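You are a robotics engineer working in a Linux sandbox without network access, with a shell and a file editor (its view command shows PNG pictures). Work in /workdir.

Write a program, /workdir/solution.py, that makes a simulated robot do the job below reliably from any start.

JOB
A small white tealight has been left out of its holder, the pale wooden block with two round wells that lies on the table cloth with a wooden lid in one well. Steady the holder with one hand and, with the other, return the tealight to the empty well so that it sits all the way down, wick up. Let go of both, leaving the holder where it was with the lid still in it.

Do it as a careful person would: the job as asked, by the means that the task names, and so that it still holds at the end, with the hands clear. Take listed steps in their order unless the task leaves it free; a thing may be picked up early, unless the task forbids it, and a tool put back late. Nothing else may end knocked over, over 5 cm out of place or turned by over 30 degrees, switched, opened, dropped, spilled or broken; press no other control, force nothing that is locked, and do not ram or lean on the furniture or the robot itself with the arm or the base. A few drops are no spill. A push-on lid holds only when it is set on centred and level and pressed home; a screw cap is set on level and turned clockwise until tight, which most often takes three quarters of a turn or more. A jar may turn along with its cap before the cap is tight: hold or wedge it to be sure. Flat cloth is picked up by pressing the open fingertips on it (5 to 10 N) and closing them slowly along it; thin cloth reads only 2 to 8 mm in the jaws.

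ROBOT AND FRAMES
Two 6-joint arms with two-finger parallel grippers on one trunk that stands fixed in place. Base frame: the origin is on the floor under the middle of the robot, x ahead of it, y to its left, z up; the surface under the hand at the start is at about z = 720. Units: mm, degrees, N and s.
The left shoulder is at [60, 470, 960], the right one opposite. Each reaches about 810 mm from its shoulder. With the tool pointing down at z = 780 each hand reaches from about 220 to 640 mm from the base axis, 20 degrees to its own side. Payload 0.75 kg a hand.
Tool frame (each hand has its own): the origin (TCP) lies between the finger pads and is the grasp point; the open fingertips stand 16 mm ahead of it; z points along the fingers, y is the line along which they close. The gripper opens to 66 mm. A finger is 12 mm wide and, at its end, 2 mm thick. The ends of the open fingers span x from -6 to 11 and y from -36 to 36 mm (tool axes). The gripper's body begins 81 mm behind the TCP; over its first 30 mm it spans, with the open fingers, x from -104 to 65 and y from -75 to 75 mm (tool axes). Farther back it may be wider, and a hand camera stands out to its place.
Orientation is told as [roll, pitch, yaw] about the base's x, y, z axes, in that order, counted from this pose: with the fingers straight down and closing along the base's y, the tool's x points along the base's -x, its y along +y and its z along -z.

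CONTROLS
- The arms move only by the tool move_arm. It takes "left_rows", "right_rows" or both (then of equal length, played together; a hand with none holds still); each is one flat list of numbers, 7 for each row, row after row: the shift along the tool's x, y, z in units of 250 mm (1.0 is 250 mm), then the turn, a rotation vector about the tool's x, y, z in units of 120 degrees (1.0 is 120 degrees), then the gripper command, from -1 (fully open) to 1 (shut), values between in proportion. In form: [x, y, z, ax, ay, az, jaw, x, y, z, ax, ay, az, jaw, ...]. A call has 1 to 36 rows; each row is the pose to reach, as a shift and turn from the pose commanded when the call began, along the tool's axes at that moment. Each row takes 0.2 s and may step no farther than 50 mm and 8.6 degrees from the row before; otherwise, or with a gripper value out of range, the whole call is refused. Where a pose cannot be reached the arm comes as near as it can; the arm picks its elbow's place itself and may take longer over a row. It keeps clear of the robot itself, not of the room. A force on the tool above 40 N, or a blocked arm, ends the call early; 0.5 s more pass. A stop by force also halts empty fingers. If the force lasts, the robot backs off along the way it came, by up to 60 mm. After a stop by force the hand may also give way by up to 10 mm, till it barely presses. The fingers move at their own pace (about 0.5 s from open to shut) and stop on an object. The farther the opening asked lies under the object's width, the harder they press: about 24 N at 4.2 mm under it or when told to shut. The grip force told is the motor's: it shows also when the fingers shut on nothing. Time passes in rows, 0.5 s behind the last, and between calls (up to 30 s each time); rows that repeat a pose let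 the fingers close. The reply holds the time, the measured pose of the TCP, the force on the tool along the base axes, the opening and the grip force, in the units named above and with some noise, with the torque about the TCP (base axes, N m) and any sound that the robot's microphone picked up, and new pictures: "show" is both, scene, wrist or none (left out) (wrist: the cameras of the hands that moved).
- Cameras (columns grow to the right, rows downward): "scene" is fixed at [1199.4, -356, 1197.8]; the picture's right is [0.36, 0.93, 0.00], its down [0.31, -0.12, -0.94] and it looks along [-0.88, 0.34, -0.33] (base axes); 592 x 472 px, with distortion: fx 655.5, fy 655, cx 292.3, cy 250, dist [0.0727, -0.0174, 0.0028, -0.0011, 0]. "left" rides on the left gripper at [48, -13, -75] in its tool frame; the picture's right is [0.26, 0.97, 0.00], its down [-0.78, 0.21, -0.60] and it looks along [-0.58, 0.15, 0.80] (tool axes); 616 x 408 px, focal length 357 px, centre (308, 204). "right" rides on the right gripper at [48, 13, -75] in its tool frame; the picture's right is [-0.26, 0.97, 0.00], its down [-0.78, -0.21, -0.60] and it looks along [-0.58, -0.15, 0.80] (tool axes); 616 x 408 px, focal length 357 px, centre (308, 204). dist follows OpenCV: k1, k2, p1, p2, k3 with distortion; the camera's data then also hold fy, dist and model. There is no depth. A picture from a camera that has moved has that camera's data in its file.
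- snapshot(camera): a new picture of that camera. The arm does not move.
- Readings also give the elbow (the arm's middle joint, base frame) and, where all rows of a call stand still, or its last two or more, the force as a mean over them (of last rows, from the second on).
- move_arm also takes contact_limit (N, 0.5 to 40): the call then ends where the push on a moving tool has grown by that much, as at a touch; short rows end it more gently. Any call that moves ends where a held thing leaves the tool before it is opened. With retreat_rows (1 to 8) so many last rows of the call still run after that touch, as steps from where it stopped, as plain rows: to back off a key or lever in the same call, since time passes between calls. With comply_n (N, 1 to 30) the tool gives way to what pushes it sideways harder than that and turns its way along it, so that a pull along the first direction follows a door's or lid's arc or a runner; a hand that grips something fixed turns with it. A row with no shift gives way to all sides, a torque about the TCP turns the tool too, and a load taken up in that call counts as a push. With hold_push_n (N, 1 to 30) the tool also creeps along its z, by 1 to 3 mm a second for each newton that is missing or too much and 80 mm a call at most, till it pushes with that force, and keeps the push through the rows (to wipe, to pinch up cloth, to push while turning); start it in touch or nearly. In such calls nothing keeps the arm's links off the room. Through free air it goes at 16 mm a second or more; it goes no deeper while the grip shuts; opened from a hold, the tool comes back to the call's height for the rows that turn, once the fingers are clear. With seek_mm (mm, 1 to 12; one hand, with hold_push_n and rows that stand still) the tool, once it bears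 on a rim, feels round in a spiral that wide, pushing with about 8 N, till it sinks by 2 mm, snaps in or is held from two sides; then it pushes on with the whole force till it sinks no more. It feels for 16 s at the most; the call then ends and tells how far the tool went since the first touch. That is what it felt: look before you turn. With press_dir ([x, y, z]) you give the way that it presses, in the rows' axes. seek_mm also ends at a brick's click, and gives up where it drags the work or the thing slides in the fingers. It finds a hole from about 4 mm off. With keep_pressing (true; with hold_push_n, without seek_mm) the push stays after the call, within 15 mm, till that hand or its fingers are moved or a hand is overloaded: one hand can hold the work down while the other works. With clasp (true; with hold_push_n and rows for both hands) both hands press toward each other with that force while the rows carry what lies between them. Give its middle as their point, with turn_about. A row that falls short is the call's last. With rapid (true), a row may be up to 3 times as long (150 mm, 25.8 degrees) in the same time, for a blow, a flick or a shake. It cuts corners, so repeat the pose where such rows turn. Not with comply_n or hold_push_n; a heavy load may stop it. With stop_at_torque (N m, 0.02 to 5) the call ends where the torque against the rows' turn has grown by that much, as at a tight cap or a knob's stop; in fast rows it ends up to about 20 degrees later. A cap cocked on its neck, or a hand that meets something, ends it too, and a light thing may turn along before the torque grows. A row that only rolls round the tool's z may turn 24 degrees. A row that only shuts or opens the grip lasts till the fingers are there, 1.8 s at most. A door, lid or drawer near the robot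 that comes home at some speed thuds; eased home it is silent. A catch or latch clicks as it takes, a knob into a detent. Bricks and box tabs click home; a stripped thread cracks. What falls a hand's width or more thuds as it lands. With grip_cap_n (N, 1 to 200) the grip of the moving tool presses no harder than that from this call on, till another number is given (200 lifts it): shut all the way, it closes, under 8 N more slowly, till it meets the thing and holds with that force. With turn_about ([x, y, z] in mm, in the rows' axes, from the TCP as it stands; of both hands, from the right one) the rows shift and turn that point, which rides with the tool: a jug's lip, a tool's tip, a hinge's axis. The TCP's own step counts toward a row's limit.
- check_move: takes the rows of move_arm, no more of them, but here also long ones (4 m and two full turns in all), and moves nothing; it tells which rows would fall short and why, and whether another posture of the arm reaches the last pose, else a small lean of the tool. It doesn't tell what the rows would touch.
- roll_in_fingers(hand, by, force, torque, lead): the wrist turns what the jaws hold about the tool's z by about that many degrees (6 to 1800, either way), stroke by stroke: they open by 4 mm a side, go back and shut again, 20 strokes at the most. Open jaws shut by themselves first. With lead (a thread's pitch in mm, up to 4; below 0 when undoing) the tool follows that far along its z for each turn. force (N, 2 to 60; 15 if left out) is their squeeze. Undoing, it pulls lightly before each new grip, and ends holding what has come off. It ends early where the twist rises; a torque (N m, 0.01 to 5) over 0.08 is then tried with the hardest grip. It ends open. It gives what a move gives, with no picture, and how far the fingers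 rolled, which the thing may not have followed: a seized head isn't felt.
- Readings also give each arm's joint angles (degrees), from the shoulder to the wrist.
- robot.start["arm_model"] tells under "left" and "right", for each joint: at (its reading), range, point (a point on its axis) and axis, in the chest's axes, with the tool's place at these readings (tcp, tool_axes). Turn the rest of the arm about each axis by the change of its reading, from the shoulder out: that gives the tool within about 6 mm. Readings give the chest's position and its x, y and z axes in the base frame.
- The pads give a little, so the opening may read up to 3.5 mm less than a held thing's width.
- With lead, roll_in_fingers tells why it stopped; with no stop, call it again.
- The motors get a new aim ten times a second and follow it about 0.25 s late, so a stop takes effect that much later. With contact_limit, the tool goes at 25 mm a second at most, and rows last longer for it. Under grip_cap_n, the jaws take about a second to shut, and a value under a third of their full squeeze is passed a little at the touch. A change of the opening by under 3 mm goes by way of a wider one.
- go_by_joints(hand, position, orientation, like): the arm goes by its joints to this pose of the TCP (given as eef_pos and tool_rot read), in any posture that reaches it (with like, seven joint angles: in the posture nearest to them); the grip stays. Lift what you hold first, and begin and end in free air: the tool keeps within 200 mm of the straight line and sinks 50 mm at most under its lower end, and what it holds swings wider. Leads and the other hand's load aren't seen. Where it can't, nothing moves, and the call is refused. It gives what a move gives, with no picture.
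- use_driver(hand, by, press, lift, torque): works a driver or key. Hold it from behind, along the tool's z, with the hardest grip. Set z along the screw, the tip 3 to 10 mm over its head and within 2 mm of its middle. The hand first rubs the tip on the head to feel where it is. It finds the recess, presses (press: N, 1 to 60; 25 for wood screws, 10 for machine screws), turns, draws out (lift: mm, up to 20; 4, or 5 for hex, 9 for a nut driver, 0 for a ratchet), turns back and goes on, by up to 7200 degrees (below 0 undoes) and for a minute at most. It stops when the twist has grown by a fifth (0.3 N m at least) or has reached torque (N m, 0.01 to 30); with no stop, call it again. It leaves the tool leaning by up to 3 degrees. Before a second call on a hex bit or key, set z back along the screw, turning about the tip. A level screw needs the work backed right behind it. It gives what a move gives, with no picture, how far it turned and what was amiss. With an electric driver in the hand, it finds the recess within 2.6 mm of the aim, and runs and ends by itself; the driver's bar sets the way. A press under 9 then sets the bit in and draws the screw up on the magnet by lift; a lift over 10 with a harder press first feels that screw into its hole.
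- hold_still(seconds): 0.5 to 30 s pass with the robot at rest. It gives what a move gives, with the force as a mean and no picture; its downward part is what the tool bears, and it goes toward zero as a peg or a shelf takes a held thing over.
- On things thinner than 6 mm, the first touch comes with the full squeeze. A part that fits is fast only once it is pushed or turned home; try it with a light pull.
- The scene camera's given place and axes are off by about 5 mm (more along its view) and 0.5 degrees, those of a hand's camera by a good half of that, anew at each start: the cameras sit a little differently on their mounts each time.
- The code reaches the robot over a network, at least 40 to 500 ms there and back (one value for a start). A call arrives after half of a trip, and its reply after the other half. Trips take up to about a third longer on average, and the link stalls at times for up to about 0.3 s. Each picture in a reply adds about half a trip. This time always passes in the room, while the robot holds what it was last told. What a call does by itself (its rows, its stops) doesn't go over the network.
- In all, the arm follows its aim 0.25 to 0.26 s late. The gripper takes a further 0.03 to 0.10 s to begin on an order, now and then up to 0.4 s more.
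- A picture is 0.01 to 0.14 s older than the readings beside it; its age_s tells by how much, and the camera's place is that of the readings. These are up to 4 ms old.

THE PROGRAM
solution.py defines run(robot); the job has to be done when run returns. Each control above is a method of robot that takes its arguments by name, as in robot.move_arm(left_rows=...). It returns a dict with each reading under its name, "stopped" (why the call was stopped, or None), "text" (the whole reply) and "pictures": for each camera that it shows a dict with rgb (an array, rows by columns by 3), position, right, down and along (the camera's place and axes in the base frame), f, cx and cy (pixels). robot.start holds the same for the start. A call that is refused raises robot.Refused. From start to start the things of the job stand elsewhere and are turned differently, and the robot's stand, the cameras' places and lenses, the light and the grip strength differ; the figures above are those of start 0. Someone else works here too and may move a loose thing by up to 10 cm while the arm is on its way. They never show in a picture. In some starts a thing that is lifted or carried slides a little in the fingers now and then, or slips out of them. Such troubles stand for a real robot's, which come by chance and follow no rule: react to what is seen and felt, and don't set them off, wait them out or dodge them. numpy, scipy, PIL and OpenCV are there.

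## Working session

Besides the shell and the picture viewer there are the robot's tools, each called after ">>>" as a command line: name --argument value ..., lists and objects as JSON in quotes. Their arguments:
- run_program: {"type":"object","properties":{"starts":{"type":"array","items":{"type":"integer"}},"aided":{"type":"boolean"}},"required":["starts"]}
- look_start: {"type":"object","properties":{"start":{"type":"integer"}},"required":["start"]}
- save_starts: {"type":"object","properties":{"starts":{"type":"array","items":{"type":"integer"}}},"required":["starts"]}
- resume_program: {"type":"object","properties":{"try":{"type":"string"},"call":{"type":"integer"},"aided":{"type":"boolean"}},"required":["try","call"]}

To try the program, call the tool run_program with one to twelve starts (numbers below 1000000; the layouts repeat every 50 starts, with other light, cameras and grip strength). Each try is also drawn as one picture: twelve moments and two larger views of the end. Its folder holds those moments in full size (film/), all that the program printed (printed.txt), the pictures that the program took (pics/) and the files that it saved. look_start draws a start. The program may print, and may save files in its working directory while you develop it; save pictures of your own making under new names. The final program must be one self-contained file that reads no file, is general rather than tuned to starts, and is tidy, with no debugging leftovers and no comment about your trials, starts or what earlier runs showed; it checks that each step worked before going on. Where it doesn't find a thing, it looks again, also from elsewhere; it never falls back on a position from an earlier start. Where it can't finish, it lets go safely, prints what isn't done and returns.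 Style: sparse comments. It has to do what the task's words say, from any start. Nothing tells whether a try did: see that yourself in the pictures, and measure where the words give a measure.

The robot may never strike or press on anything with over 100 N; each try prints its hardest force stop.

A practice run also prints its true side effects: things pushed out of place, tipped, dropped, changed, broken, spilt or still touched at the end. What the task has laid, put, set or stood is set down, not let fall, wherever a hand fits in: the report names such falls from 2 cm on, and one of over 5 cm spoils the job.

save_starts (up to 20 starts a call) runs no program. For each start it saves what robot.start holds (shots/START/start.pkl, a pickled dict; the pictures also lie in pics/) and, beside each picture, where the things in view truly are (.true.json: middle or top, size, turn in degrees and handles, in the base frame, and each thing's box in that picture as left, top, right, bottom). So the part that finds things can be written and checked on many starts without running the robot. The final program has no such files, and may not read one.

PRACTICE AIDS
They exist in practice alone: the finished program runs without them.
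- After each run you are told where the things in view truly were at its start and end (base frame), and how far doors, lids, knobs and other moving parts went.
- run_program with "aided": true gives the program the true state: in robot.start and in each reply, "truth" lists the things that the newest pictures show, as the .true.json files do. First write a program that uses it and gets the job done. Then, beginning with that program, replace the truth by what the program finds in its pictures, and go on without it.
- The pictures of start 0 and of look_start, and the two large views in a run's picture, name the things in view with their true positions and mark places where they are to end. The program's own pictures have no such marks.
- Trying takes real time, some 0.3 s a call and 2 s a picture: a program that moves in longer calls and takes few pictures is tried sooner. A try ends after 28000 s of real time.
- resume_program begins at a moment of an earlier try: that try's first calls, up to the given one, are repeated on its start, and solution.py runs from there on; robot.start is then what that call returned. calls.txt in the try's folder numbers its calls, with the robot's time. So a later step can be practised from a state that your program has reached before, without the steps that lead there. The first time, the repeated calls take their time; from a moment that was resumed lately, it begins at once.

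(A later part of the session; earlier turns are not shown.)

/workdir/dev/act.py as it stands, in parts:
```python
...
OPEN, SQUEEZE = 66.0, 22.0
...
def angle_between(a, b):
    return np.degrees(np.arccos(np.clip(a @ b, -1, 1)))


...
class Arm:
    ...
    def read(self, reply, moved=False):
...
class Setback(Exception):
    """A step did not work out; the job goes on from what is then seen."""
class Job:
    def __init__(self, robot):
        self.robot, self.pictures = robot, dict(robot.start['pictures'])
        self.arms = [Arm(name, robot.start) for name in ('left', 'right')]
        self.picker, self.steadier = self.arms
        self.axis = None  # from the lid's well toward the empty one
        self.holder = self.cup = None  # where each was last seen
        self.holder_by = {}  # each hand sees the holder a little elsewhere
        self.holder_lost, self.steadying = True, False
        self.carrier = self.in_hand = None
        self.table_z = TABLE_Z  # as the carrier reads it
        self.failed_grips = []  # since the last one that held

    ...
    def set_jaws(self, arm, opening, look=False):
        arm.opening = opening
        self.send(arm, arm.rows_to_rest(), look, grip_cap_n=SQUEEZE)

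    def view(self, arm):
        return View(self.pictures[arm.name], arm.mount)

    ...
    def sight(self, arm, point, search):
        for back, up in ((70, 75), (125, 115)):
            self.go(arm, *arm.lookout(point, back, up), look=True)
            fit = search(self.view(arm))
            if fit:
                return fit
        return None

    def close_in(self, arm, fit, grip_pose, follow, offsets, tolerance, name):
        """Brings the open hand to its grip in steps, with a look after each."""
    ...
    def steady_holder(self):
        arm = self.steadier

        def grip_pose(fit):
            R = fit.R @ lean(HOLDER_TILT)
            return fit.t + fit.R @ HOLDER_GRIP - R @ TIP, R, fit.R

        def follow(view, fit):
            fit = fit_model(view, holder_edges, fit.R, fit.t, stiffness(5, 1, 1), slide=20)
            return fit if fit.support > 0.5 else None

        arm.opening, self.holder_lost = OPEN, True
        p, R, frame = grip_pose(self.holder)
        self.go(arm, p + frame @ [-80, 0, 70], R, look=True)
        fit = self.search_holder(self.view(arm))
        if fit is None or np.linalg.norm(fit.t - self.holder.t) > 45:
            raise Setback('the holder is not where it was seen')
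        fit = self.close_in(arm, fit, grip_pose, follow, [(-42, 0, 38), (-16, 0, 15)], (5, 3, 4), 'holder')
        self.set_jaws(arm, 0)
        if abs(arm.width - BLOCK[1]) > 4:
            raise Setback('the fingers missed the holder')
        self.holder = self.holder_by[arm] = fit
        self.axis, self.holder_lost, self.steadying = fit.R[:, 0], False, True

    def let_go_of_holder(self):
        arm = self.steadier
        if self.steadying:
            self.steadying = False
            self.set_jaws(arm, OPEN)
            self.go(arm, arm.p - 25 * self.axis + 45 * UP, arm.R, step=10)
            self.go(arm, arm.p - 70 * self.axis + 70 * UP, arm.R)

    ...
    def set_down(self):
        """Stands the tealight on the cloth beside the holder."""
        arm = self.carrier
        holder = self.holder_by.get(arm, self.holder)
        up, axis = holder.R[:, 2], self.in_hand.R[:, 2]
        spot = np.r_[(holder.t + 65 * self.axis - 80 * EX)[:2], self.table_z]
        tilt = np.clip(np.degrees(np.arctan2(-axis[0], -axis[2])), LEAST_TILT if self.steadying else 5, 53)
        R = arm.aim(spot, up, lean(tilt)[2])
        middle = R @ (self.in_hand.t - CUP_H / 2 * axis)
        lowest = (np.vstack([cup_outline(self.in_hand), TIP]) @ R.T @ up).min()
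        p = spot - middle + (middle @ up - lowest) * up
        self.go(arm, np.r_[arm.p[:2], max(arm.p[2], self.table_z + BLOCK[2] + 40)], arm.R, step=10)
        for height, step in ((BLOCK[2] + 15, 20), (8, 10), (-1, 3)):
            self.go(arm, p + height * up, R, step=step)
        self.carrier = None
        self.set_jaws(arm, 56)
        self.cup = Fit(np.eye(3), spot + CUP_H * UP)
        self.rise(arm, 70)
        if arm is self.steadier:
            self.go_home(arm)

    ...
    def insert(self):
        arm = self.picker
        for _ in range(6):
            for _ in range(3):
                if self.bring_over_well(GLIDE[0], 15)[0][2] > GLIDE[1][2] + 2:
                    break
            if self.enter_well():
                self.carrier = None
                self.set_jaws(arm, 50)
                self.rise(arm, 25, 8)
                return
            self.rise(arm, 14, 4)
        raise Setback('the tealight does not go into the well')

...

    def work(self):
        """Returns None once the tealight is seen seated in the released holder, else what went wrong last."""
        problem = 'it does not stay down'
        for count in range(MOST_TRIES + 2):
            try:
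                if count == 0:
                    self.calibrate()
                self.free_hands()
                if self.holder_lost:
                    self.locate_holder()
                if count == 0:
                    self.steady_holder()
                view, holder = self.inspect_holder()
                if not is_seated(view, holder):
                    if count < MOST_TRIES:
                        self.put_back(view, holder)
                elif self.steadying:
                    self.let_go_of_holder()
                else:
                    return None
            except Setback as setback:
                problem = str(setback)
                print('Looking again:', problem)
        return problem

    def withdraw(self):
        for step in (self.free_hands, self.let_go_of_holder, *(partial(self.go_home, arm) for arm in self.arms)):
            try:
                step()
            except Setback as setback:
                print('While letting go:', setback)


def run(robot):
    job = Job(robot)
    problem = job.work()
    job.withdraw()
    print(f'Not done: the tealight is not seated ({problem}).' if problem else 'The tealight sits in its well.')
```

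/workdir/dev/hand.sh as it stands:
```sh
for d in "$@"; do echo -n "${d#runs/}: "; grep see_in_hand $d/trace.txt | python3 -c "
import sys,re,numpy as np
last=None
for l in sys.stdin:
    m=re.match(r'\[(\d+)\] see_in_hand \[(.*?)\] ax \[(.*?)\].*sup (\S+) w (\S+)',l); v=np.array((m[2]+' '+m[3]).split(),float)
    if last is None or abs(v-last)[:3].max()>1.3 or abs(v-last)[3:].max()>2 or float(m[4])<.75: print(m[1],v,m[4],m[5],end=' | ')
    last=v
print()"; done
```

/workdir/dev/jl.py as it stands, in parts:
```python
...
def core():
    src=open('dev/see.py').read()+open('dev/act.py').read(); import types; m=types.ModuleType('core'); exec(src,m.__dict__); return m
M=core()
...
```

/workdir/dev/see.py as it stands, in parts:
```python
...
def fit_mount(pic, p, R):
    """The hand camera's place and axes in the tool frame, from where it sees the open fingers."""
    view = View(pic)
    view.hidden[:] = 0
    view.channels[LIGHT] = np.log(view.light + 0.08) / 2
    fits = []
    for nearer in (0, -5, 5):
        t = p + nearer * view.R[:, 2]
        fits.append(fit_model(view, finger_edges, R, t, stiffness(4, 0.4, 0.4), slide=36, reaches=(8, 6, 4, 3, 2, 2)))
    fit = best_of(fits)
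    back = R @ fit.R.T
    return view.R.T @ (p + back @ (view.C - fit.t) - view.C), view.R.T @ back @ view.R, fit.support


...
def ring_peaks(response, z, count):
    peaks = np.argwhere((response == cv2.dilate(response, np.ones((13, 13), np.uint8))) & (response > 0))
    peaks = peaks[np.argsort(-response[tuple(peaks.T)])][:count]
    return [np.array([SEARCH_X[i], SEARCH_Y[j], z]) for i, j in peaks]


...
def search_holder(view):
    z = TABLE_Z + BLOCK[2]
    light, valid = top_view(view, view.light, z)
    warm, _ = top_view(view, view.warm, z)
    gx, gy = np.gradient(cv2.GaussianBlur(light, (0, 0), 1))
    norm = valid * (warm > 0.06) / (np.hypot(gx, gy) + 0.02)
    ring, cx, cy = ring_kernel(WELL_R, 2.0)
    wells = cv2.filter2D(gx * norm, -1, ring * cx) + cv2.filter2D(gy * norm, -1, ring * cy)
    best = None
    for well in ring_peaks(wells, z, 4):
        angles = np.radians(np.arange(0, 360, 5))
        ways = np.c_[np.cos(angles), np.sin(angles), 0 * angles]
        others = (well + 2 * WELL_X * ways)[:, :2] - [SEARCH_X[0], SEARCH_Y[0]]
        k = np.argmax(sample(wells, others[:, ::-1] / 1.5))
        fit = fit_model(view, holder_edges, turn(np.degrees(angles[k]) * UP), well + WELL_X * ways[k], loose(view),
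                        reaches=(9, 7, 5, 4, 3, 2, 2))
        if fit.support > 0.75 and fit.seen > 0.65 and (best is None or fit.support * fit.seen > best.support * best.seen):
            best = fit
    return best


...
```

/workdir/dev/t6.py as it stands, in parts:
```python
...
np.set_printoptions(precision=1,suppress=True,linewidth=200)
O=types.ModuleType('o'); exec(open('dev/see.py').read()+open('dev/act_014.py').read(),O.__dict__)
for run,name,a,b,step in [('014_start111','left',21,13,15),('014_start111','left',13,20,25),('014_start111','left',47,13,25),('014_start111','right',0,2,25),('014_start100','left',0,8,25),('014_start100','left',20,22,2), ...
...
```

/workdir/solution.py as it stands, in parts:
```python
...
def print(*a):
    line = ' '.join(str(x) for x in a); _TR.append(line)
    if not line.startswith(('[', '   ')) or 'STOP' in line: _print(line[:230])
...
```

```bash
cd /workdir; for s in 207 202; do echo == $s; awk '/SECOND/{f=1} f' runs/018_start$s/trace.txt | grep -vE "see_in_hand|bring_over" | cut -c1-190 | head -90; done
```

```text
== 207
SECOND at 22
[23] search_holder [409.4 -91.7 748.8] ax [0.2 0.3] 1.00/1.00
[23] find holder [409.4 -91.7 748.8] ax [0.2 0.3] 1.00/1.00
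[24] go right [ 409.3 -206.6  815.7] miss [-0.1  0.3  0. ] [-0.1  0.4 -0.2] q5 52
[24] search_holder [422.1 -94.4 756.8] ax [ 0.7 -0.8] 1.00/0.90
[25] go right [ 422.5 -172.1  790. ] miss [ 0.4 -0.2 -0.8] [-0.  -0.2  0.2] q5 50
[26] go right [ 422.3 -146.5  767.1] miss [0.1 0.8 0.1] [-0.1 -0.2  0.1] q5 48
[27] go right [ 422.7 -130.5  752.3] miss [-0.  -0.9 -1.3] [0.1 0.4 0. ] q5 48
[27] close_in [423.1 -95.8 756.7] ax [ 0.5 -1. ] 1.00/0.99
      truth 28 [('woo', [420.0, -100.0, 737.0], 0), ('tea', [367.0, -164.0, 728.0], 0)]
[28] set_jaws right 0 -> 44.6
[29] go left [384.2 -15.6 832.1] miss [ 1.   1.6 11.4] [-0.4 -0.4  0.6] q5 27
[29] search_holder [423.2 -99.5 752.9] ax [0.9 0.3] 0.98/0.90
[30] go left [405.2 -51.7 798.7] miss [-0.1 -1.1 -1.4] [-0.2 -0.  -0.2] q5 29
[30] inspect_holder [422.9 -99.3 753.7] ax [1.  0.4] 0.92/0.89
   seated False [ 0.   0.3 -4.8] 0.14 [18.9 37. ]
      truth 31 [('woo', [420.0, -100.0, 736.0], 0), ('tea', [367.0, -164.0, 728.0], 0)]
[31] set_jaws right 66.0 -> 66.0
[32] go right [ 422.7 -156.5  795.2] miss [-1.8  0.4 -1.3] [0.2 0.1 0.2] q5 50
[33] go right [ 420.9 -226.1  862.7] miss [-0.5  0.7  1.2] [0.3 0.3 0.1] q5 58
[34] go left [328.3 -93.5 810.6] miss [-1.2 -0.6  2.4] [ 0.  -0.3 -0.6] q5 31
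[34] sight_cup [ 369.2 -161.8  738.3] ax [1.3 0.7] 0.94/1.00
[34] plan_grip (3.0, 'left', True, (45, 15, 58))
      truth 35 [('woo', [420.0, -100.0, 736.0], 0), ('tea', [326.0, -88.0, 728.0], 0)]
[35] go left [ 343.  -131.3  789.5] miss [ 2.2  2.1 -4. ] [ 0.4 -0.1  0.3] q5 21
Looking again: the tealight is no longer where it was
[36] set_jaws left 58 -> 57.8
[37] go left [ 345.4 -129.6  820. ] miss [-0.5 -1.   1.3] [-0.1  0.1 -0. ] q5 23
[38] go left [404.9 -51.4 799.6] miss [-1.3  0.1  0.3] [-0.3  0.3  0.1] q5 29
[38] inspect_holder [422.8 -98.9 754.1] ax [1.2 0.6] 0.99/0.92
   seated False [-0.1  0.3 -5.3] 0.16 [18.1 37.5]
[39] go left [338.5 -99.  813.3] miss [ 0.8  0.5 -3.1] [ 0.5 -0.3  0.1] q5 33
[40] go left [314.3 -49.6 853.3] miss [ 1.  -0.3  3.9] [-0.2 -0.1 -0.1] q5 29
Looking again: the tealight is not where it was seen
[41] go left [404.9 -51.1 799.8] miss [-1.3  0.2 -3.7] [-0.1  0.5  0.2] q5 29
[41] inspect_holder [423.1 -99.1 753.9] ax [1.1 0.7] 0.98/0.93
   seated False [-0.2  0.7 -4.5] 0.14 [26.1 37.4]
[42] find tealight [318.3 -80.5 735.6] ax [ 0.1 -0.1] 0.88/0.74
[43] go left [288.6 -17.2 810.6] miss [1.  0.2 4.2] [-0.3 -0.5 -0.1] q5 17
[43] sight_cup [329.1 -86.2 737.8] ax [1.1 0.6] 0.94/1.00
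[43] plan_grip (0.6, 'left', True, (33, 0, 58))
[44] go left [312.9 -53.1 789.5] miss [-1.5  0.8 -3.6] [ 0.6  0.5 -0.2] q5 18
[45] go left [320.8 -71.6 768.4] miss [ 0.2  0.6 -0.9] [-0.  -0.2 -0.2] q5 18
[46] go left [324.8 -79.6 755.8] miss [ 0.3 -0.3 -0. ] [-0.  -0.1 -0. ] q5 18
[47] go left [326.  -82.2 748.9] miss [ 0.1 -0.3  0.2] [ 0.2 -0.1 -0.2] q5 18
[47] close_in [327.9 -86.7 739.3] ax [1.2 0.7] 0.90/0.89
      truth 48 [('woo', [420.0, -100.0, 736.0], 0), ('tea', [325.0, -89.0, 729.0], 0)]
[48] set_jaws left 0 -> 36.6
      truth 49 [('woo', [420.0, -100.0, 736.0], 0), ('tea', [326.0, -89.0, 780.0], 0)]
[49] go left [326.  -84.  799.7] miss [0.6 1.  1. ] [-0.1 -0.2 -0. ] q5 23
      truth 50 [('woo', [420.0, -100.0, 736.0], 0), ('tea', [416.0, 8.0, 776.0], 1)]
[50] go left [417.3  14.7 795.1] miss [-1.3 -1.9  0.8] [-0.3  0.3 -0.2] q5 19
[51] go right [ 423.7 -212.1  821. ] miss [ 2.1 -1.3  3. ] [ 0.1 -0.5 -0.4] q5 54
[51] search_holder [421.4 -94.7 757. ] ax [ 0.5 -0.7] 1.00/0.88
      truth 52 [('woo', [420.0, -100.0, 736.0], 0), ('tea', [416.0, 8.0, 777.0], 1)]
[52] go right [ 422.  -172.3  790.4] miss [-0.2 -1.2 -1. ] [-0.3  0.1 -0.3] q5 50
[53] go right [ 422.4 -146.6  767.3] miss [ 0.6  0.3 -0.9] [-0.3 -0.2  0.3] q5 49
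      truth 54 [('woo', [420.0, -100.0, 736.0], 0), ('tea', [416.0, 9.0, 778.0], 1)]
[54] go right [ 422.5 -130.4  752.1] miss [-0.7 -0.   0.1] [-0.   0.2  0.2] q5 48
[54] close_in [422.8 -95.4 756.5] ax [ 0.5 -1.1] 1.00/1.00
      truth 55 [('woo', [420.0, -100.0, 737.0], 0), ('tea', [416.0, 9.0, 778.0], 1)]
[55] set_jaws right 0 -> 44.6
      truth 56 [('woo', [420.0, -100.0, 737.0], 0), ('tea', [421.0, -67.0, 771.0], 2)]
[56] go left [420.  -64.2 796. ] miss [ 1.1  2.2 -4.6] [0.4 0.1 0.2] q5 30
      truth 57 [('woo', [420.0, -100.0, 737.0], 0), ('tea', [419.0, -71.0, 778.0], 2)]
[57] go left [419.5 -65.5 795.8] miss [-0.1 -0.4  2.3] [ 0.4 -0.1  0.1] q5 32
      truth 58 [('woo', [420.0, -100.0, 737.0], 0), ('tea', [419.0, -74.0, 767.0], 1)]
[58] go left [419.9 -69.  789.5] miss [-1.2 -0.3 -2.4] [-0.3  0.1 -0.2] q5 31
      truth 59 [('woo', [420.0, -100.0, 736.0], 0), ('tea', [420.0, -76.0, 765.0], 1)]
[59] go left [419.4 -71.4 785.8] miss [ 0.9 -0.1 -0.1] [-0.1  0.1  0.1] q5 31
      truth 60 [('woo', [420.0, -100.0, 736.0], 0), ('tea', [420.0, -79.0, 765.0], 1)]
[60] go left [419.5 -73.1 782.4] miss [ 0.4 -0.8  2.6] [-0.4 -0.3 -0. ] q5 30
      truth 61 [('woo', [419.0, -100.0, 736.0], 0), ('tea', [419.0, -78.0, 760.0], 1)]
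[61] go left [419.2 -72.7 782.3] miss [-0.5  0.1 -1.4] [0.1 0.2 0. ] q5 30
      truth 62 [('woo', [419.0, -100.0, 736.0], 0), ('tea', [420.0, -78.0, 757.0], 2)]
[62] go left [419.6 -74.  778.2] miss [-0.   0.5 -0.6] [ 0.3  0.1 -0.1] q5 31
      truth 63 [('woo', [419.0, -100.0, 737.0], 0), ('tea', [419.0, -78.0, 754.0], 2)]
[63] go left [419.3 -73.6 774.8] miss [ 0.3  0.1 -0.2] [ 0.2 -0.1 -0.1] q5 31
[63] enter_well True
      truth 64 [('woo', [419.0, -100.0, 737.0], 0), ('tea', [419.0, -78.0, 743.0], 0)]
[64] set_jaws left 50 -> 50.5
[65] go left [419.9 -73.3 799.5] miss [ 0.9 -0.5  3.8] [-0.3 -0.3  0.2] q5 34
      truth 66 [('woo', [419.0, -100.0, 737.0], 0), ('tea', [419.0, -78.0, 744.0], 0)]
[66] set_jaws left 56 -> 55.4
[67] go left [420.4 -74.3 820. ] miss [-0.9 -0.2 -1.6] [-0.1  0.1 -0.5] q5 35
[68] go left [403.8 -51.6 800.5] miss [0.6 0.4 1.4] [ 0.1 -0.2  0.3] q5 30
[68] inspect_holder [421.9 -98.9 753.9] ax [1.  0.3] 0.85/0.87
   seated True [-0.1  0.   1.1] 0.95 [50.2  0.9]
      truth 69 [('woo', [419.0, -100.0, 736.0], 0), ('tea', [419.0, -78.0, 743.0], 0)]
[69] set_jaws right 66.0 -> 66.0
== 202
SECOND at 22
[23] search_holder [413.5 -43.7 752.8] ax [ 0.3 -0.1] 1.00/1.00
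[23] find holder [413.5 -43.7 752.8] ax [ 0.3 -0.1] 1.00/1.00
[24] go right [ 414.1 -159.   819. ] miss [-1.4  1.1 -1. ] [ 0.   0.6 -0.1] q5 49
[24] search_holder [442.4 -49.2 768.1] ax [ 2.1 -3.5] 1.00/1.00
[25] go right [ 437.6 -128.1  797.9] miss [ 0.7  0.9 -0.8] [ 0.1 -0.2  0.2] q5 48
[26] go right [ 438.3 -102.5  776.3] miss [ 0.1 -0.6 -0.5] [-0.   0.  -0.1] q5 46
[27] go right [438.2 -86.7 760.9] miss [-0.8 -0.7 -0.6] [-0.1  0.  -0.2] q5 45
[27] close_in [440.8 -53.3 765.8] ax [ 2.1 -3.5] 1.00/1.00
      truth 28 [('woo', [419.0, -50.0, 737.0], 0), ('tea', [483.0, -23.0, 728.0], 0)]
[28] set_jaws right 0 -> 44.5
      truth 29 [('woo', [419.0, -50.0, 736.0], 0), ('tea', [483.0, -23.0, 728.0], 0)]
[29] go left [400.1  24.3 842.1] miss [-1.1  1.  10.1] [-0.2 -0.4  0.1] q5 25
[29] search_holder [420.9 -54.8 758. ] ax [0.6 1.9] 0.97/0.80
[30] go left [402.2  -7.6 803.3] miss [ 0.4 -1.7 -1.5] [-0.2 -0.2 -0.1] q5 23
[30] inspect_holder [420.7 -52.6 756.7] ax [0.5 1.9] 0.90/0.87
   seated False [-0.6  0.6  6. ] 0.14 [17.6 43.8]
      truth 31 [('woo', [418.0, -50.0, 737.0], 0), ('tea', [483.0, -23.0, 728.0], 0)]
[31] go left [431.3  37.4 811.2] miss [-0.4  0.8  1.3] [-0.2 -0.1  0. ] q5 22
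[31] sight_cup [485.6 -23.8 741.6] ax [0.7 2.6] 0.93/1.00
[31] plan_grip (2.7, 'left', True, (31, 30, 58))
[32] go left [451.2 -12.2 793.3] miss [ 0.7  1.8 -3.4] [ 0.5  0.3 -0.1] q5 41
      truth 33 [('woo', [418.0, -50.0, 737.0], 0), ('tea', [532.0, -96.0, 728.0], 0)]
[33] go left [464.9 -18.5 766.9] miss [-1.2 -1.   0.5] [-0.1 -0.   0.2] q5 41
Looking again: the tealight is no longer where it was
[34] set_jaws left 58 -> 57.8
[35] go left [463.7 -20.2 820. ] miss [2.5 0.2 0.9] [ 0.1 -0.3  0.2] q5 46
[36] go left [402.   -5.5 802. ] miss [-1.   0.3  1.6] [-0.1  0.1 -0.1] q5 23
[36] inspect_holder [420.6 -52.9 756.9] ax [0.6 2. ] 0.93/0.89
   seated False [ 0.   0.4 -4.4] 0.09 [19.1 37.3]
[37] go left [439.9  29.2 816.6] miss [-0.8  0.8 -1.3] [ 0.2  0.1 -0.6] q5 24
      truth 38 [('woo', [418.0, -50.0, 736.0], 0), ('tea', [532.0, -96.0, 728.0], 0)]
[38] set_jaws right 66.0 -> 66.0
[39] go right [ 434.7 -112.9  803.5] miss [ 0.3  1.1 -0.8] [-0.   0.3  0. ] q5 47
[40] go right [ 429.2 -181.4  868.6] miss [-0.4 -1.1  0.5] [ 0.5 -0.1  0. ] q5 53
[41] go left [491.8 -43.2 818.4] miss [ 0.2  0.5 -2.5] [0.3 0.3 0.3] q5 27
[41] sight_cup [533.  -97.9 742.4] ax [0.7 2.7] 0.91/1.00
[41] plan_grip (3.5, 'right', False, (31, 0, 58))
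[42] go left [ 326.6  135.4 1019.1] miss [-1.4  1.2  1.8] [-0.6 -0.6 -0.3] q5 86
[43] go right [ 478.  -141.2  817.4] miss [-0.6 -1.1  0.1] [-0.7  0.1  0.4] q5 18
[43] sight_cup [ 536.5 -109.1  731.8] ax [ 3.5 -2.2] 0.95/1.00
[44] go right [ 508.6 -129.5  784.7] miss [0.7 0.5 0.2] [ 0.2 -0.2 -0.1] q5 20
[45] go right [ 525.3 -117.3  764.2] miss [ 0.  -0.3 -0.9] [ 0.4  0.2 -0.5] q5 22
[46] go right [ 532.1 -111.9  751.5] miss [ 0.4 -0.3 -0.4] [-0.4  0.1  0.2] q5 22
[47] go right [ 534.4 -110.2  744.7] miss [-1.   1.8  0.6] [ 0.3  0.1 -0. ] q5 21
[47] close_in [ 537.4 -107.9  734.7] ax [ 3.5 -2.6] 0.86/0.98
      truth 48 [('woo', [418.0, -50.0, 736.0], 0), ('tea', [531.0, -94.0, 729.0], 0)]
[48] set_jaws right 0 -> 36.7
      truth 49 [('woo', [418.0, -50.0, 736.0], 0), ('tea', [530.0, -95.0, 777.0], 0)]
[49] go right [ 534.6 -108.8  795.7] miss [-1.8  0.1 -1.4] [-0.1  0.3  0.4] q5 26
      truth 50 [('woo', [418.0, -50.0, 736.0], 0), ('tea', [530.0, -95.0, 778.0], 0)]
[50] go right [ 532.8 -108.7  794.3] miss [0.4 0.2 1. ] [ 0.  -0.1 -0. ] q5 26
      truth 51 [('woo', [418.0, -50.0, 736.0], 0), ('tea', [361.0, 17.0, 775.0], 3)]
[51] go right [366.6   3.8 794.3] miss [ 2.4 -2.  -1.9] [-0.5 -0.4 -0.3] q5 17
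      truth 52 [('woo', [418.0, -50.0, 736.0], 0), ('tea', [356.0, 23.0, 734.0], 3)]
[52] go right [365.1   6.3 753.6] miss [0.4 0.9 0.1] [ 0.1 -0.3 -0.1] q5 12
      truth 53 [('woo', [418.0, -50.0, 736.0], 0), ('tea', [356.0, 23.0, 729.0], 0)]
[53] go right [364.8   6.8 744.6] miss [0.6 1.1 3.6] [ 0.1 -0.3  0.2] q5 11
      truth 54 [('woo', [418.0, -50.0, 736.0], 0), ('tea', [356.0, 23.0, 728.0], 0)]
[54] set_jaws right 56 -> 55.8
[55] go right [364.5   8.4 817.8] miss [ 0.5 -1.6 -3.4] [-0.4  0.3  0. ] q5 20
[56] go right [ 328.9 -128.3  985.6] miss [-0.8 -0.6 -1.1] [ 0.3 -0.2  0.2] q5 81
[57] go left [327.3  69.6 809.7] miss [ 1.6 -1.5  2.7] [ 0.1 -0.3  0.3] q5 11
[57] sight_cup [358.   21.2 740.6] ax [0.3 2.2] 0.94/1.00
[57] plan_grip (0.0, 'left', True, (31, 0, 58))
[58] go left [337.   52.4 791.4] miss [-1.  -0.6 -0.5] [-0.3  0.2 -0.1] q5 7
[59] go left [349.1  36.4 770. ] miss [-0.6  2.8 -2.4] [ 0.2  0.2 -0.1] q5 7
[60] go left [354.   29.  757.1] miss [ 0.9 -0.2  0.8] [ 0.1 -0.1  0.2] q5 7
[61] go left [355.4  26.6 749.9] miss [ 0.1 -2.6  1.7] [-0.4 -0.3 -0.1] q5 6
[62] go left [355.4  27.2 749.8] miss [-0.5  2.1 -2. ] [0.5 0.2 0.1] q5 6
[63] go left [355.6  27.1 750.1] miss [1.8 0.6 0.1] [ 0.1 -0.2  0.1] q5 6
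[63] close_in [357.9  23.3 740.7] ax [0.2 2.3] 0.86/0.90
      truth 64 [('woo', [418.0, -50.0, 736.0], 0), ('tea', [357.0, 23.0, 729.0], 0)]
[64] set_jaws left 0 -> 36.7
      truth 65 [('woo', [418.0, -50.0, 736.0], 0), ('tea', [356.0, 25.0, 777.0], 1)]
[65] go left [356.9  26.  800.6] miss [-0.6  1.4 -0.8] [ 0.3 -0.  -0.4] q5 12
      truth 66 [('woo', [418.0, -50.0, 736.0], 0), ('tea', [416.0, 58.0, 774.0], 2)]
[66] go left [416.2  60.8 795.8] miss [-0.7 -0.6 -0.2] [ 0.  0. -0.] q5 15
      truth 67 [('woo', [418.0, -50.0, 736.0], 0), ('tea', [416.0, 57.0, 774.0], 2)]
[67] go right [ 433.5 -171.9  825.3] miss [-0.7  2.2  3.6] [ 0.7  0.5 -0.3] q5 51
[67] search_holder [442.  -49.4 770.9] ax [ 1.8 -3.6] 0.99/0.91
      truth 68 [('woo', [418.0, -50.0, 736.0], 0), ('tea', [417.0, 57.0, 774.0], 2)]
[68] go right [ 436.  -128.3  800.6] miss [ 0.4 -0.8 -0.4] [ 0.  -0.3  0.1] q5 47
[69] go right [ 435.9 -102.7  776.4] miss [ 0.   0.  -0.8] [-0.1 -0.3  0. ] q5 46
[70] go right [436.  -87.2 760.7] miss [ 0.4 -0.1  0.1] [-0.1  0.  -0. ] q5 45
[70] close_in [439.4 -53.5 765.6] ax [ 2.1 -3.6] 0.99/1.00
      truth 71 [('woo', [417.0, -50.0, 737.0], 0), ('tea', [417.0, 57.0, 774.0], 2)]
[71] set_jaws right 0 -> 44.5
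      truth 72 [('woo', [417.0, -50.0, 737.0], 0), ('tea', [418.0, -18.0, 771.0], 3)]
[72] go left [417.7 -18.1 798.5] miss [ 0.1  1.2 -4. ] [0.5 0.6 0.5] q5 25
```

```bash
cd /workdir && for s in 200 201 202 203 204 205 206 207 208 209 210 211; do echo -n "$s: "; awk '/SECOND/{f=1} f' runs/018_start$s/trace.txt | grep -E "plan_grip|enter_well" | cut -c1-100 | tr '\n' ' '; echo; done; sh dev/hand.sh runs/018_start2*
```

```text
200: [39] plan_grip (5.5, 'right', False, (23, -45, 58)) [55] plan_grip (0.0, 'left', True, (31, 0, 58)) [73] enter_well True 
201: [36] plan_grip (0.8, 'left', True, (35, 0, 48)) [55] enter_well True 
202: [31] plan_grip (2.7, 'left', True, (31, 30, 58)) [41] plan_grip (3.5, 'right', False, (31, 0, 58)) [57] plan_grip (0.0, 'left', True, (31, 0, 58)) [78] enter_well True 
203: [37] plan_grip (0.0, 'left', True, (31, 0, 58)) [50] enter_well False [57] enter_well True 
204: [31] plan_grip (7.0, 'right', False, (15, -45, 58)) [50] plan_grip (0.0, 'left', True, (31, 0, 58)) [69] enter_well True 
205: [38] plan_grip (0.5, 'left', True, (31, -15, 58)) [50] enter_well True 
206: [34] plan_grip (5.5, 'right', False, (23, -45, 58)) [50] plan_grip (0.0, 'left', True, (31, 0, 58)) [69] enter_well True 
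207: [34] plan_grip (3.0, 'left', True, (45, 15, 58)) [43] plan_grip (0.6, 'left', True, (33, 0, 58)) [63] enter_well True 
208: [35] plan_grip (5.5, 'right', False, (23, -45, 58)) [51] plan_grip (0.1, 'left', True, (33, 0, 58)) [72] enter_well True 
209: [34] plan_grip (4.5, 'right', False, (23, 0, 58)) [50] plan_grip (0.0, 'left', True, (31, 0, 58)) [71] enter_well True 
210: [32] plan_grip (0.1, 'left', True, (33, 0, 58)) [44] enter_well True 
211: [31] plan_grip (2.8, 'left', True, (39, -30, 58)) [46] enter_well True 
018_start200: 11 [  3.9   0.7   9.  -29.2  -0.6] 0.85 36.5 | 46 [  3.5  -0.    9.7 -22.9   0.5] 0.62 36.5 | 60 [  2.8   0.4  11.4 -29.1  -0. ] 0.79 36.5 | 61 [  2.7   0.7  11.9 -29.    0.1] 0.73 36.5 | 72 [  2.4   0.6  11.2 -29.    0.5] 0.73 36.5 | 73 [  2.8   0.3  10.7 -29.4   0.4] 0.71 36.5 | 
018_start201: 11 [  0.9  -0.1  10.1 -30.4  -0.2] 0.85 36.6 | 41 [  0.8  -0.1  10.9 -32.8  -0.5] 0.85 36.6 | 55 [  1.3  -0.5  10.6 -32.5  -0.2] 0.68 36.3 | 
018_start202: 11 [  1.4  -0.    9.9 -29.6  -0.5] 0.95 36.7 | 48 [  2.4   0.2  11.3 -29.3  -0.7] 0.97 36.7 | 
018_start203: 17 [  2.    0.6   9.5 -29.3   0.1] 0.88 37.0 | 18 [  2.1   0.7   9.4 -29.3   0.7] 0.70 36.6 | 43 [  2.9   0.8   9.9 -29.3  -0.5] 0.74 36.6 | 57 [  3.    0.3   9.9 -29.6  -0.3] 0.69 36.6 | 
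018_start204: 11 [  0.5  -0.4  11.2 -28.8  -0.3] 0.89 36.7 | 41 [  4.1   0.1   9.  -14.6   0.9] 0.63 36.7 | 55 [  0.4  -0.5  10.9 -29.5   0.2] 0.89 36.7 | 68 [  2.   -0.4  10.9 -29.1  -0.2] 0.70 36.7 | 69 [  2.2  -0.9  10.9 -29.2  -0.2] 0.67 36.7 | 
018_start205: 18 [  3.2   0.8  10.  -29.1  -0.7] 0.95 36.5 | 43 [  1.4   0.8  10.5 -29.1   0.4] 0.98 36.5 | 
018_start206: 11 [  1.5   0.4   9.4 -29.1   0.3] 0.94 36.6 | 41 [  2.5   0.1   8.1 -22.4  -0.5] 0.80 36.6 | 55 [  0.9   0.8   8.9 -29.5  -0. ] 0.92 36.6 | 68 [  0.5   1.   10.2 -28.8  -0.2] 0.71 36.6 | 69 [  0.5   0.8   9.5 -28.9  -0. ] 0.72 36.6 | 
018_start207: 11 [  1.4   0.1  11.4 -30.6   0. ] 0.91 36.6 | 62 [  2.1  -0.6  10.8 -30.4  -0.1] 0.68 36.6 | 
018_start208: 11 [ -0.3   0.5  10.3 -30.5  -0.3] 0.85 36.6 | 42 [  3.2   0.4   9.9 -22.8   0.5] 0.74 36.6 | 56 [ -0.    0.9  10.7 -31.   -0.2] 0.93 36.6 | 64 [  1.6   0.6  13.7 -30.2  -1.2] 0.88 36.6 | 70 [  1.    0.7  14.6 -29.2  -0.3] 0.65 36.6 | 71 [  2.    0.6  13.  -30.4  -0.7] 0.75 36.6 | 72 [  2.3   0.5  12.  -30.7  -0.4] 0.71 36.6 | 
018_start209: 11 [  2.8  -0.3  10.3 -29.3   0.4] 0.88 36.7 | 41 [  2.5   0.   10.3 -22.5   0.1] 0.98 36.7 | 55 [  1.9   0.   11.2 -29.2   0.1] 0.90 36.7 | 71 [  2.4  -0.2  10.9 -29.    0.6] 0.69 36.7 | 
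018_start210: 12 [  1.6   0.6  13.2 -30.7  -0.5] 0.89 36.6 | 37 [  0.3   0.5   9.9 -31.3  -0.1] 0.92 36.6 | 38 [  1.6   0.5  11.9 -31.2  -0.8] 0.91 36.6 | 43 [  2.1   0.5  11.3 -31.4  -0.8] 0.67 36.6 | 44 [  1.8   0.2  10.5 -31.6  -0.8] 0.66 36.6 | 
018_start211: 11 [  1.8   0.7  10.3 -31.1   0. ] 0.92 36.4 | 36 [  0.9   0.7  10.5 -36.1  -0.1] 0.93 36.4 | 45 [  0.1   0.2  11.5 -35.3  -0.2] 0.71 36.4 | 
```

```bash
cd /workdir && cp dev/act.py dev/act_018.py && python3 - <<'EOF'
s=open('dev/act.py').read()
def rep(a,b):
    global s
    assert s.count(a)==1,(s.count(a),a)
    s=s.replace(a,b)
rep("""    def view(self, arm):
""","""    def release(self, arm, opening):
        for _ in range(3):
            self.set_jaws(arm, opening)
            if arm.width > opening - 4:
                return
        raise Setback(f'the {arm.name} fingers do not open')

    def view(self, arm):
""")
rep("""            self.steadying = False
            self.set_jaws(arm, OPEN)
""","""            self.steadying = False
            self.release(arm, OPEN)
""")
rep("""        self.set_jaws(arm, 56)
        self.cup = Fit""","""        self.release(arm, 56)
        self.cup = Fit""")
rep("""                self.set_jaws(arm, 50)
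""","""                self.release(arm, 50)
""")
rep("""        self.holder_lost, self.steadying = True, False
""","""        self.holder_origin = None  # as the picker first saw it
        self.holder_lost, self.steadying = True, False
""")
rep("""                    self.holder_by[arm] = fit
                    return view, fit
""","""                    self.holder_by[arm], self.holder_origin = fit, self.holder_origin or fit
                    return view, fit
""")
rep("""    def work(self):
        \"\"\"Returns None once the tealight is seen seated in the released holder, else what went wrong last.\"\"\"
""","""    def holder_fault(self, holder):
        shift = np.linalg.norm((holder.t - self.holder_origin.t)[:2])
        spin = angle_between(holder.R[:, 0], self.holder_origin.R[:, 0])
        return f'the holder is {shift:.0f} mm and {spin:.0f} degrees off its place' if shift > 15 or spin > 12 else None

    def work(self):
        \"\"\"Goes on till the tealight is seen seated in the released holder; returns what is not done, if anything.\"\"\"
""")
rep("""                else:
                    return None
            except""","""                else:
                    return self.holder_fault(holder)
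            except""")
rep("""                print('Looking again:', problem)
        return problem
""","""                print('Looking again:', problem)
        return f'the tealight is not seated ({problem})'
""")
rep("""    problem = job.work()
    job.withdraw()
    print(f'Not done: the tealight is not seated ({problem}).' if problem else 'The tealight sits in its well.')
""","""    try:
        fault = job.work()
    finally:
        job.withdraw()
    print(f'Not done: {fault}.' if fault else 'The tealight sits in its well.')
""")
open('dev/act.py','w').write(s)
s=open('dev/see.py').read()
if not s.startswith('"""'):
    s='''"""Puts the tealight back into its holder's empty well while the other hand steadies the holder.

Edge models of the holder, the tealight and the fingers are fitted to the pictures. Each hand is steered by what its
own camera shows, so that the errors of its readings cancel out. Units: mm, degrees and N.
"""
'''+s
open('dev/see.py','w').write(s)
EOF
cat dev/see.py dev/act.py > solution.py
python3 -m pyflakes solution.py 2>&1 | head; awk 'length>120{print FILENAME": "FNR": "length}' solution.py
python3 - <<'EOF'
import ast,re,collections
src=open('/workdir/solution.py').read(); t=ast.parse(src)
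words=collections.Counter(re.findall(r'[A-Za-z_]\w*',src))
for n in ast.walk(t):
    if isinstance(n,(ast.FunctionDef,ast.ClassDef)) and words[n.name]<2: print('unused def',n.name)
    if isinstance(n,ast.FunctionDef):
        st={x.id for x in ast.walk(n) if isinstance(x,ast.Name) and isinstance(x.ctx,ast.Store)}|{a.arg for a in n.args.args}
        ld={x.id for x in ast.walk(n) if isinstance(x,ast.Name) and isinstance(x.ctx,ast.Load)}
        u=st-ld-{'_','self'}
        if u: print('unused local',n.name,u)
for n in t.body:
    if isinstance(n,ast.Assign):
        for x in ast.walk(n.targets[0]):
            if isinstance(x,ast.Name) and words[x.id]<2: print('unused const',x.id)
at=collections.defaultdict(set)
for x in ast.walk(t):
    if isinstance(x,ast.Attribute): at[x.attr].add(type(x.ctx).__name__)
print([k for k,v in at.items() if v=={'Store'}])
EOF
grep -n "#" solution.py
```

```text
python3.13: No module named pyflakes
solution.py: 343: 122
unused local finger_edges {'eye'}
unused def run
[]
25:# A pose, the share of the visible edges that agree with it, and the share of the edges that are visible.
458:PLAY = np.array([0.13, 1.25, 0.35, 0.12, 0.22, 0.08])  # half of each joint's friction dead band, degrees
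459:REST = np.array([0, 0.2, 0, 0, 0, 0])  # aims within the dead band, bearing down a little
463:# Shoulder to wrist: the more an arm is stretched, the more its joints' friction reads as a collision.
465:TIP = np.array([8.4, 0, 16.25])  # the fingertips' lower corner in the tool frame
469:LEAST_TILT, MOST_TILT = 31.0, 45.0  # any steeper, and the hands meet; any flatter, and the well is hard to see
470:# The tealight's foot on its way to the well (outward, sideways, up): slanted, so that no joint turns back.
473:# A direct grip also serves for the well; any other only for moving the tealight to a handier place.
647:        self.axis = None  # from the lid's well toward the empty one
648:        self.holder = self.cup = None  # where each was last seen
649:        self.holder_by = {}  # each hand sees the holder a little elsewhere
650:        self.holder_origin = None  # as the picker first saw it
653:        self.table_z = TABLE_Z  # as the carrier reads it
654:        self.failed_grips = []  # since the last one that held
656:    # Moving and looking
768:    # The holder
837:    # The tealight
1059:    # The whole job
```

```bash
cd /workdir && python3 - <<'EOF'
s=open('dev/see.py').read()
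a="""        if fit.support > 0.75 and fit.seen > 0.65 and (best is None or fit.support * fit.seen > best.support * best.seen):
            best = fit
    return best
"""
b="""        if fit.support > 0.75 and fit.seen > 0.65:
            fits.append(fit)
    return max(fits, key=lambda fit: fit.support * fit.seen, default=None)
"""
assert s.count(a)==1
s=s.replace(a,b)
a="""    best = None
    for well in ring_peaks(wells, z, 4):"""
assert s.count(a)==1
s=s.replace(a,"""    fits = []
    for well in ring_peaks(wells, z, 4):""")
open('dev/see.py','w').write(s)
EOF
cat dev/see.py dev/act.py > solution.py; awk 'length>120' solution.py; python3 -c "import solution; print('ok')"; rm -rf __pycache__
```

```text
ok
```

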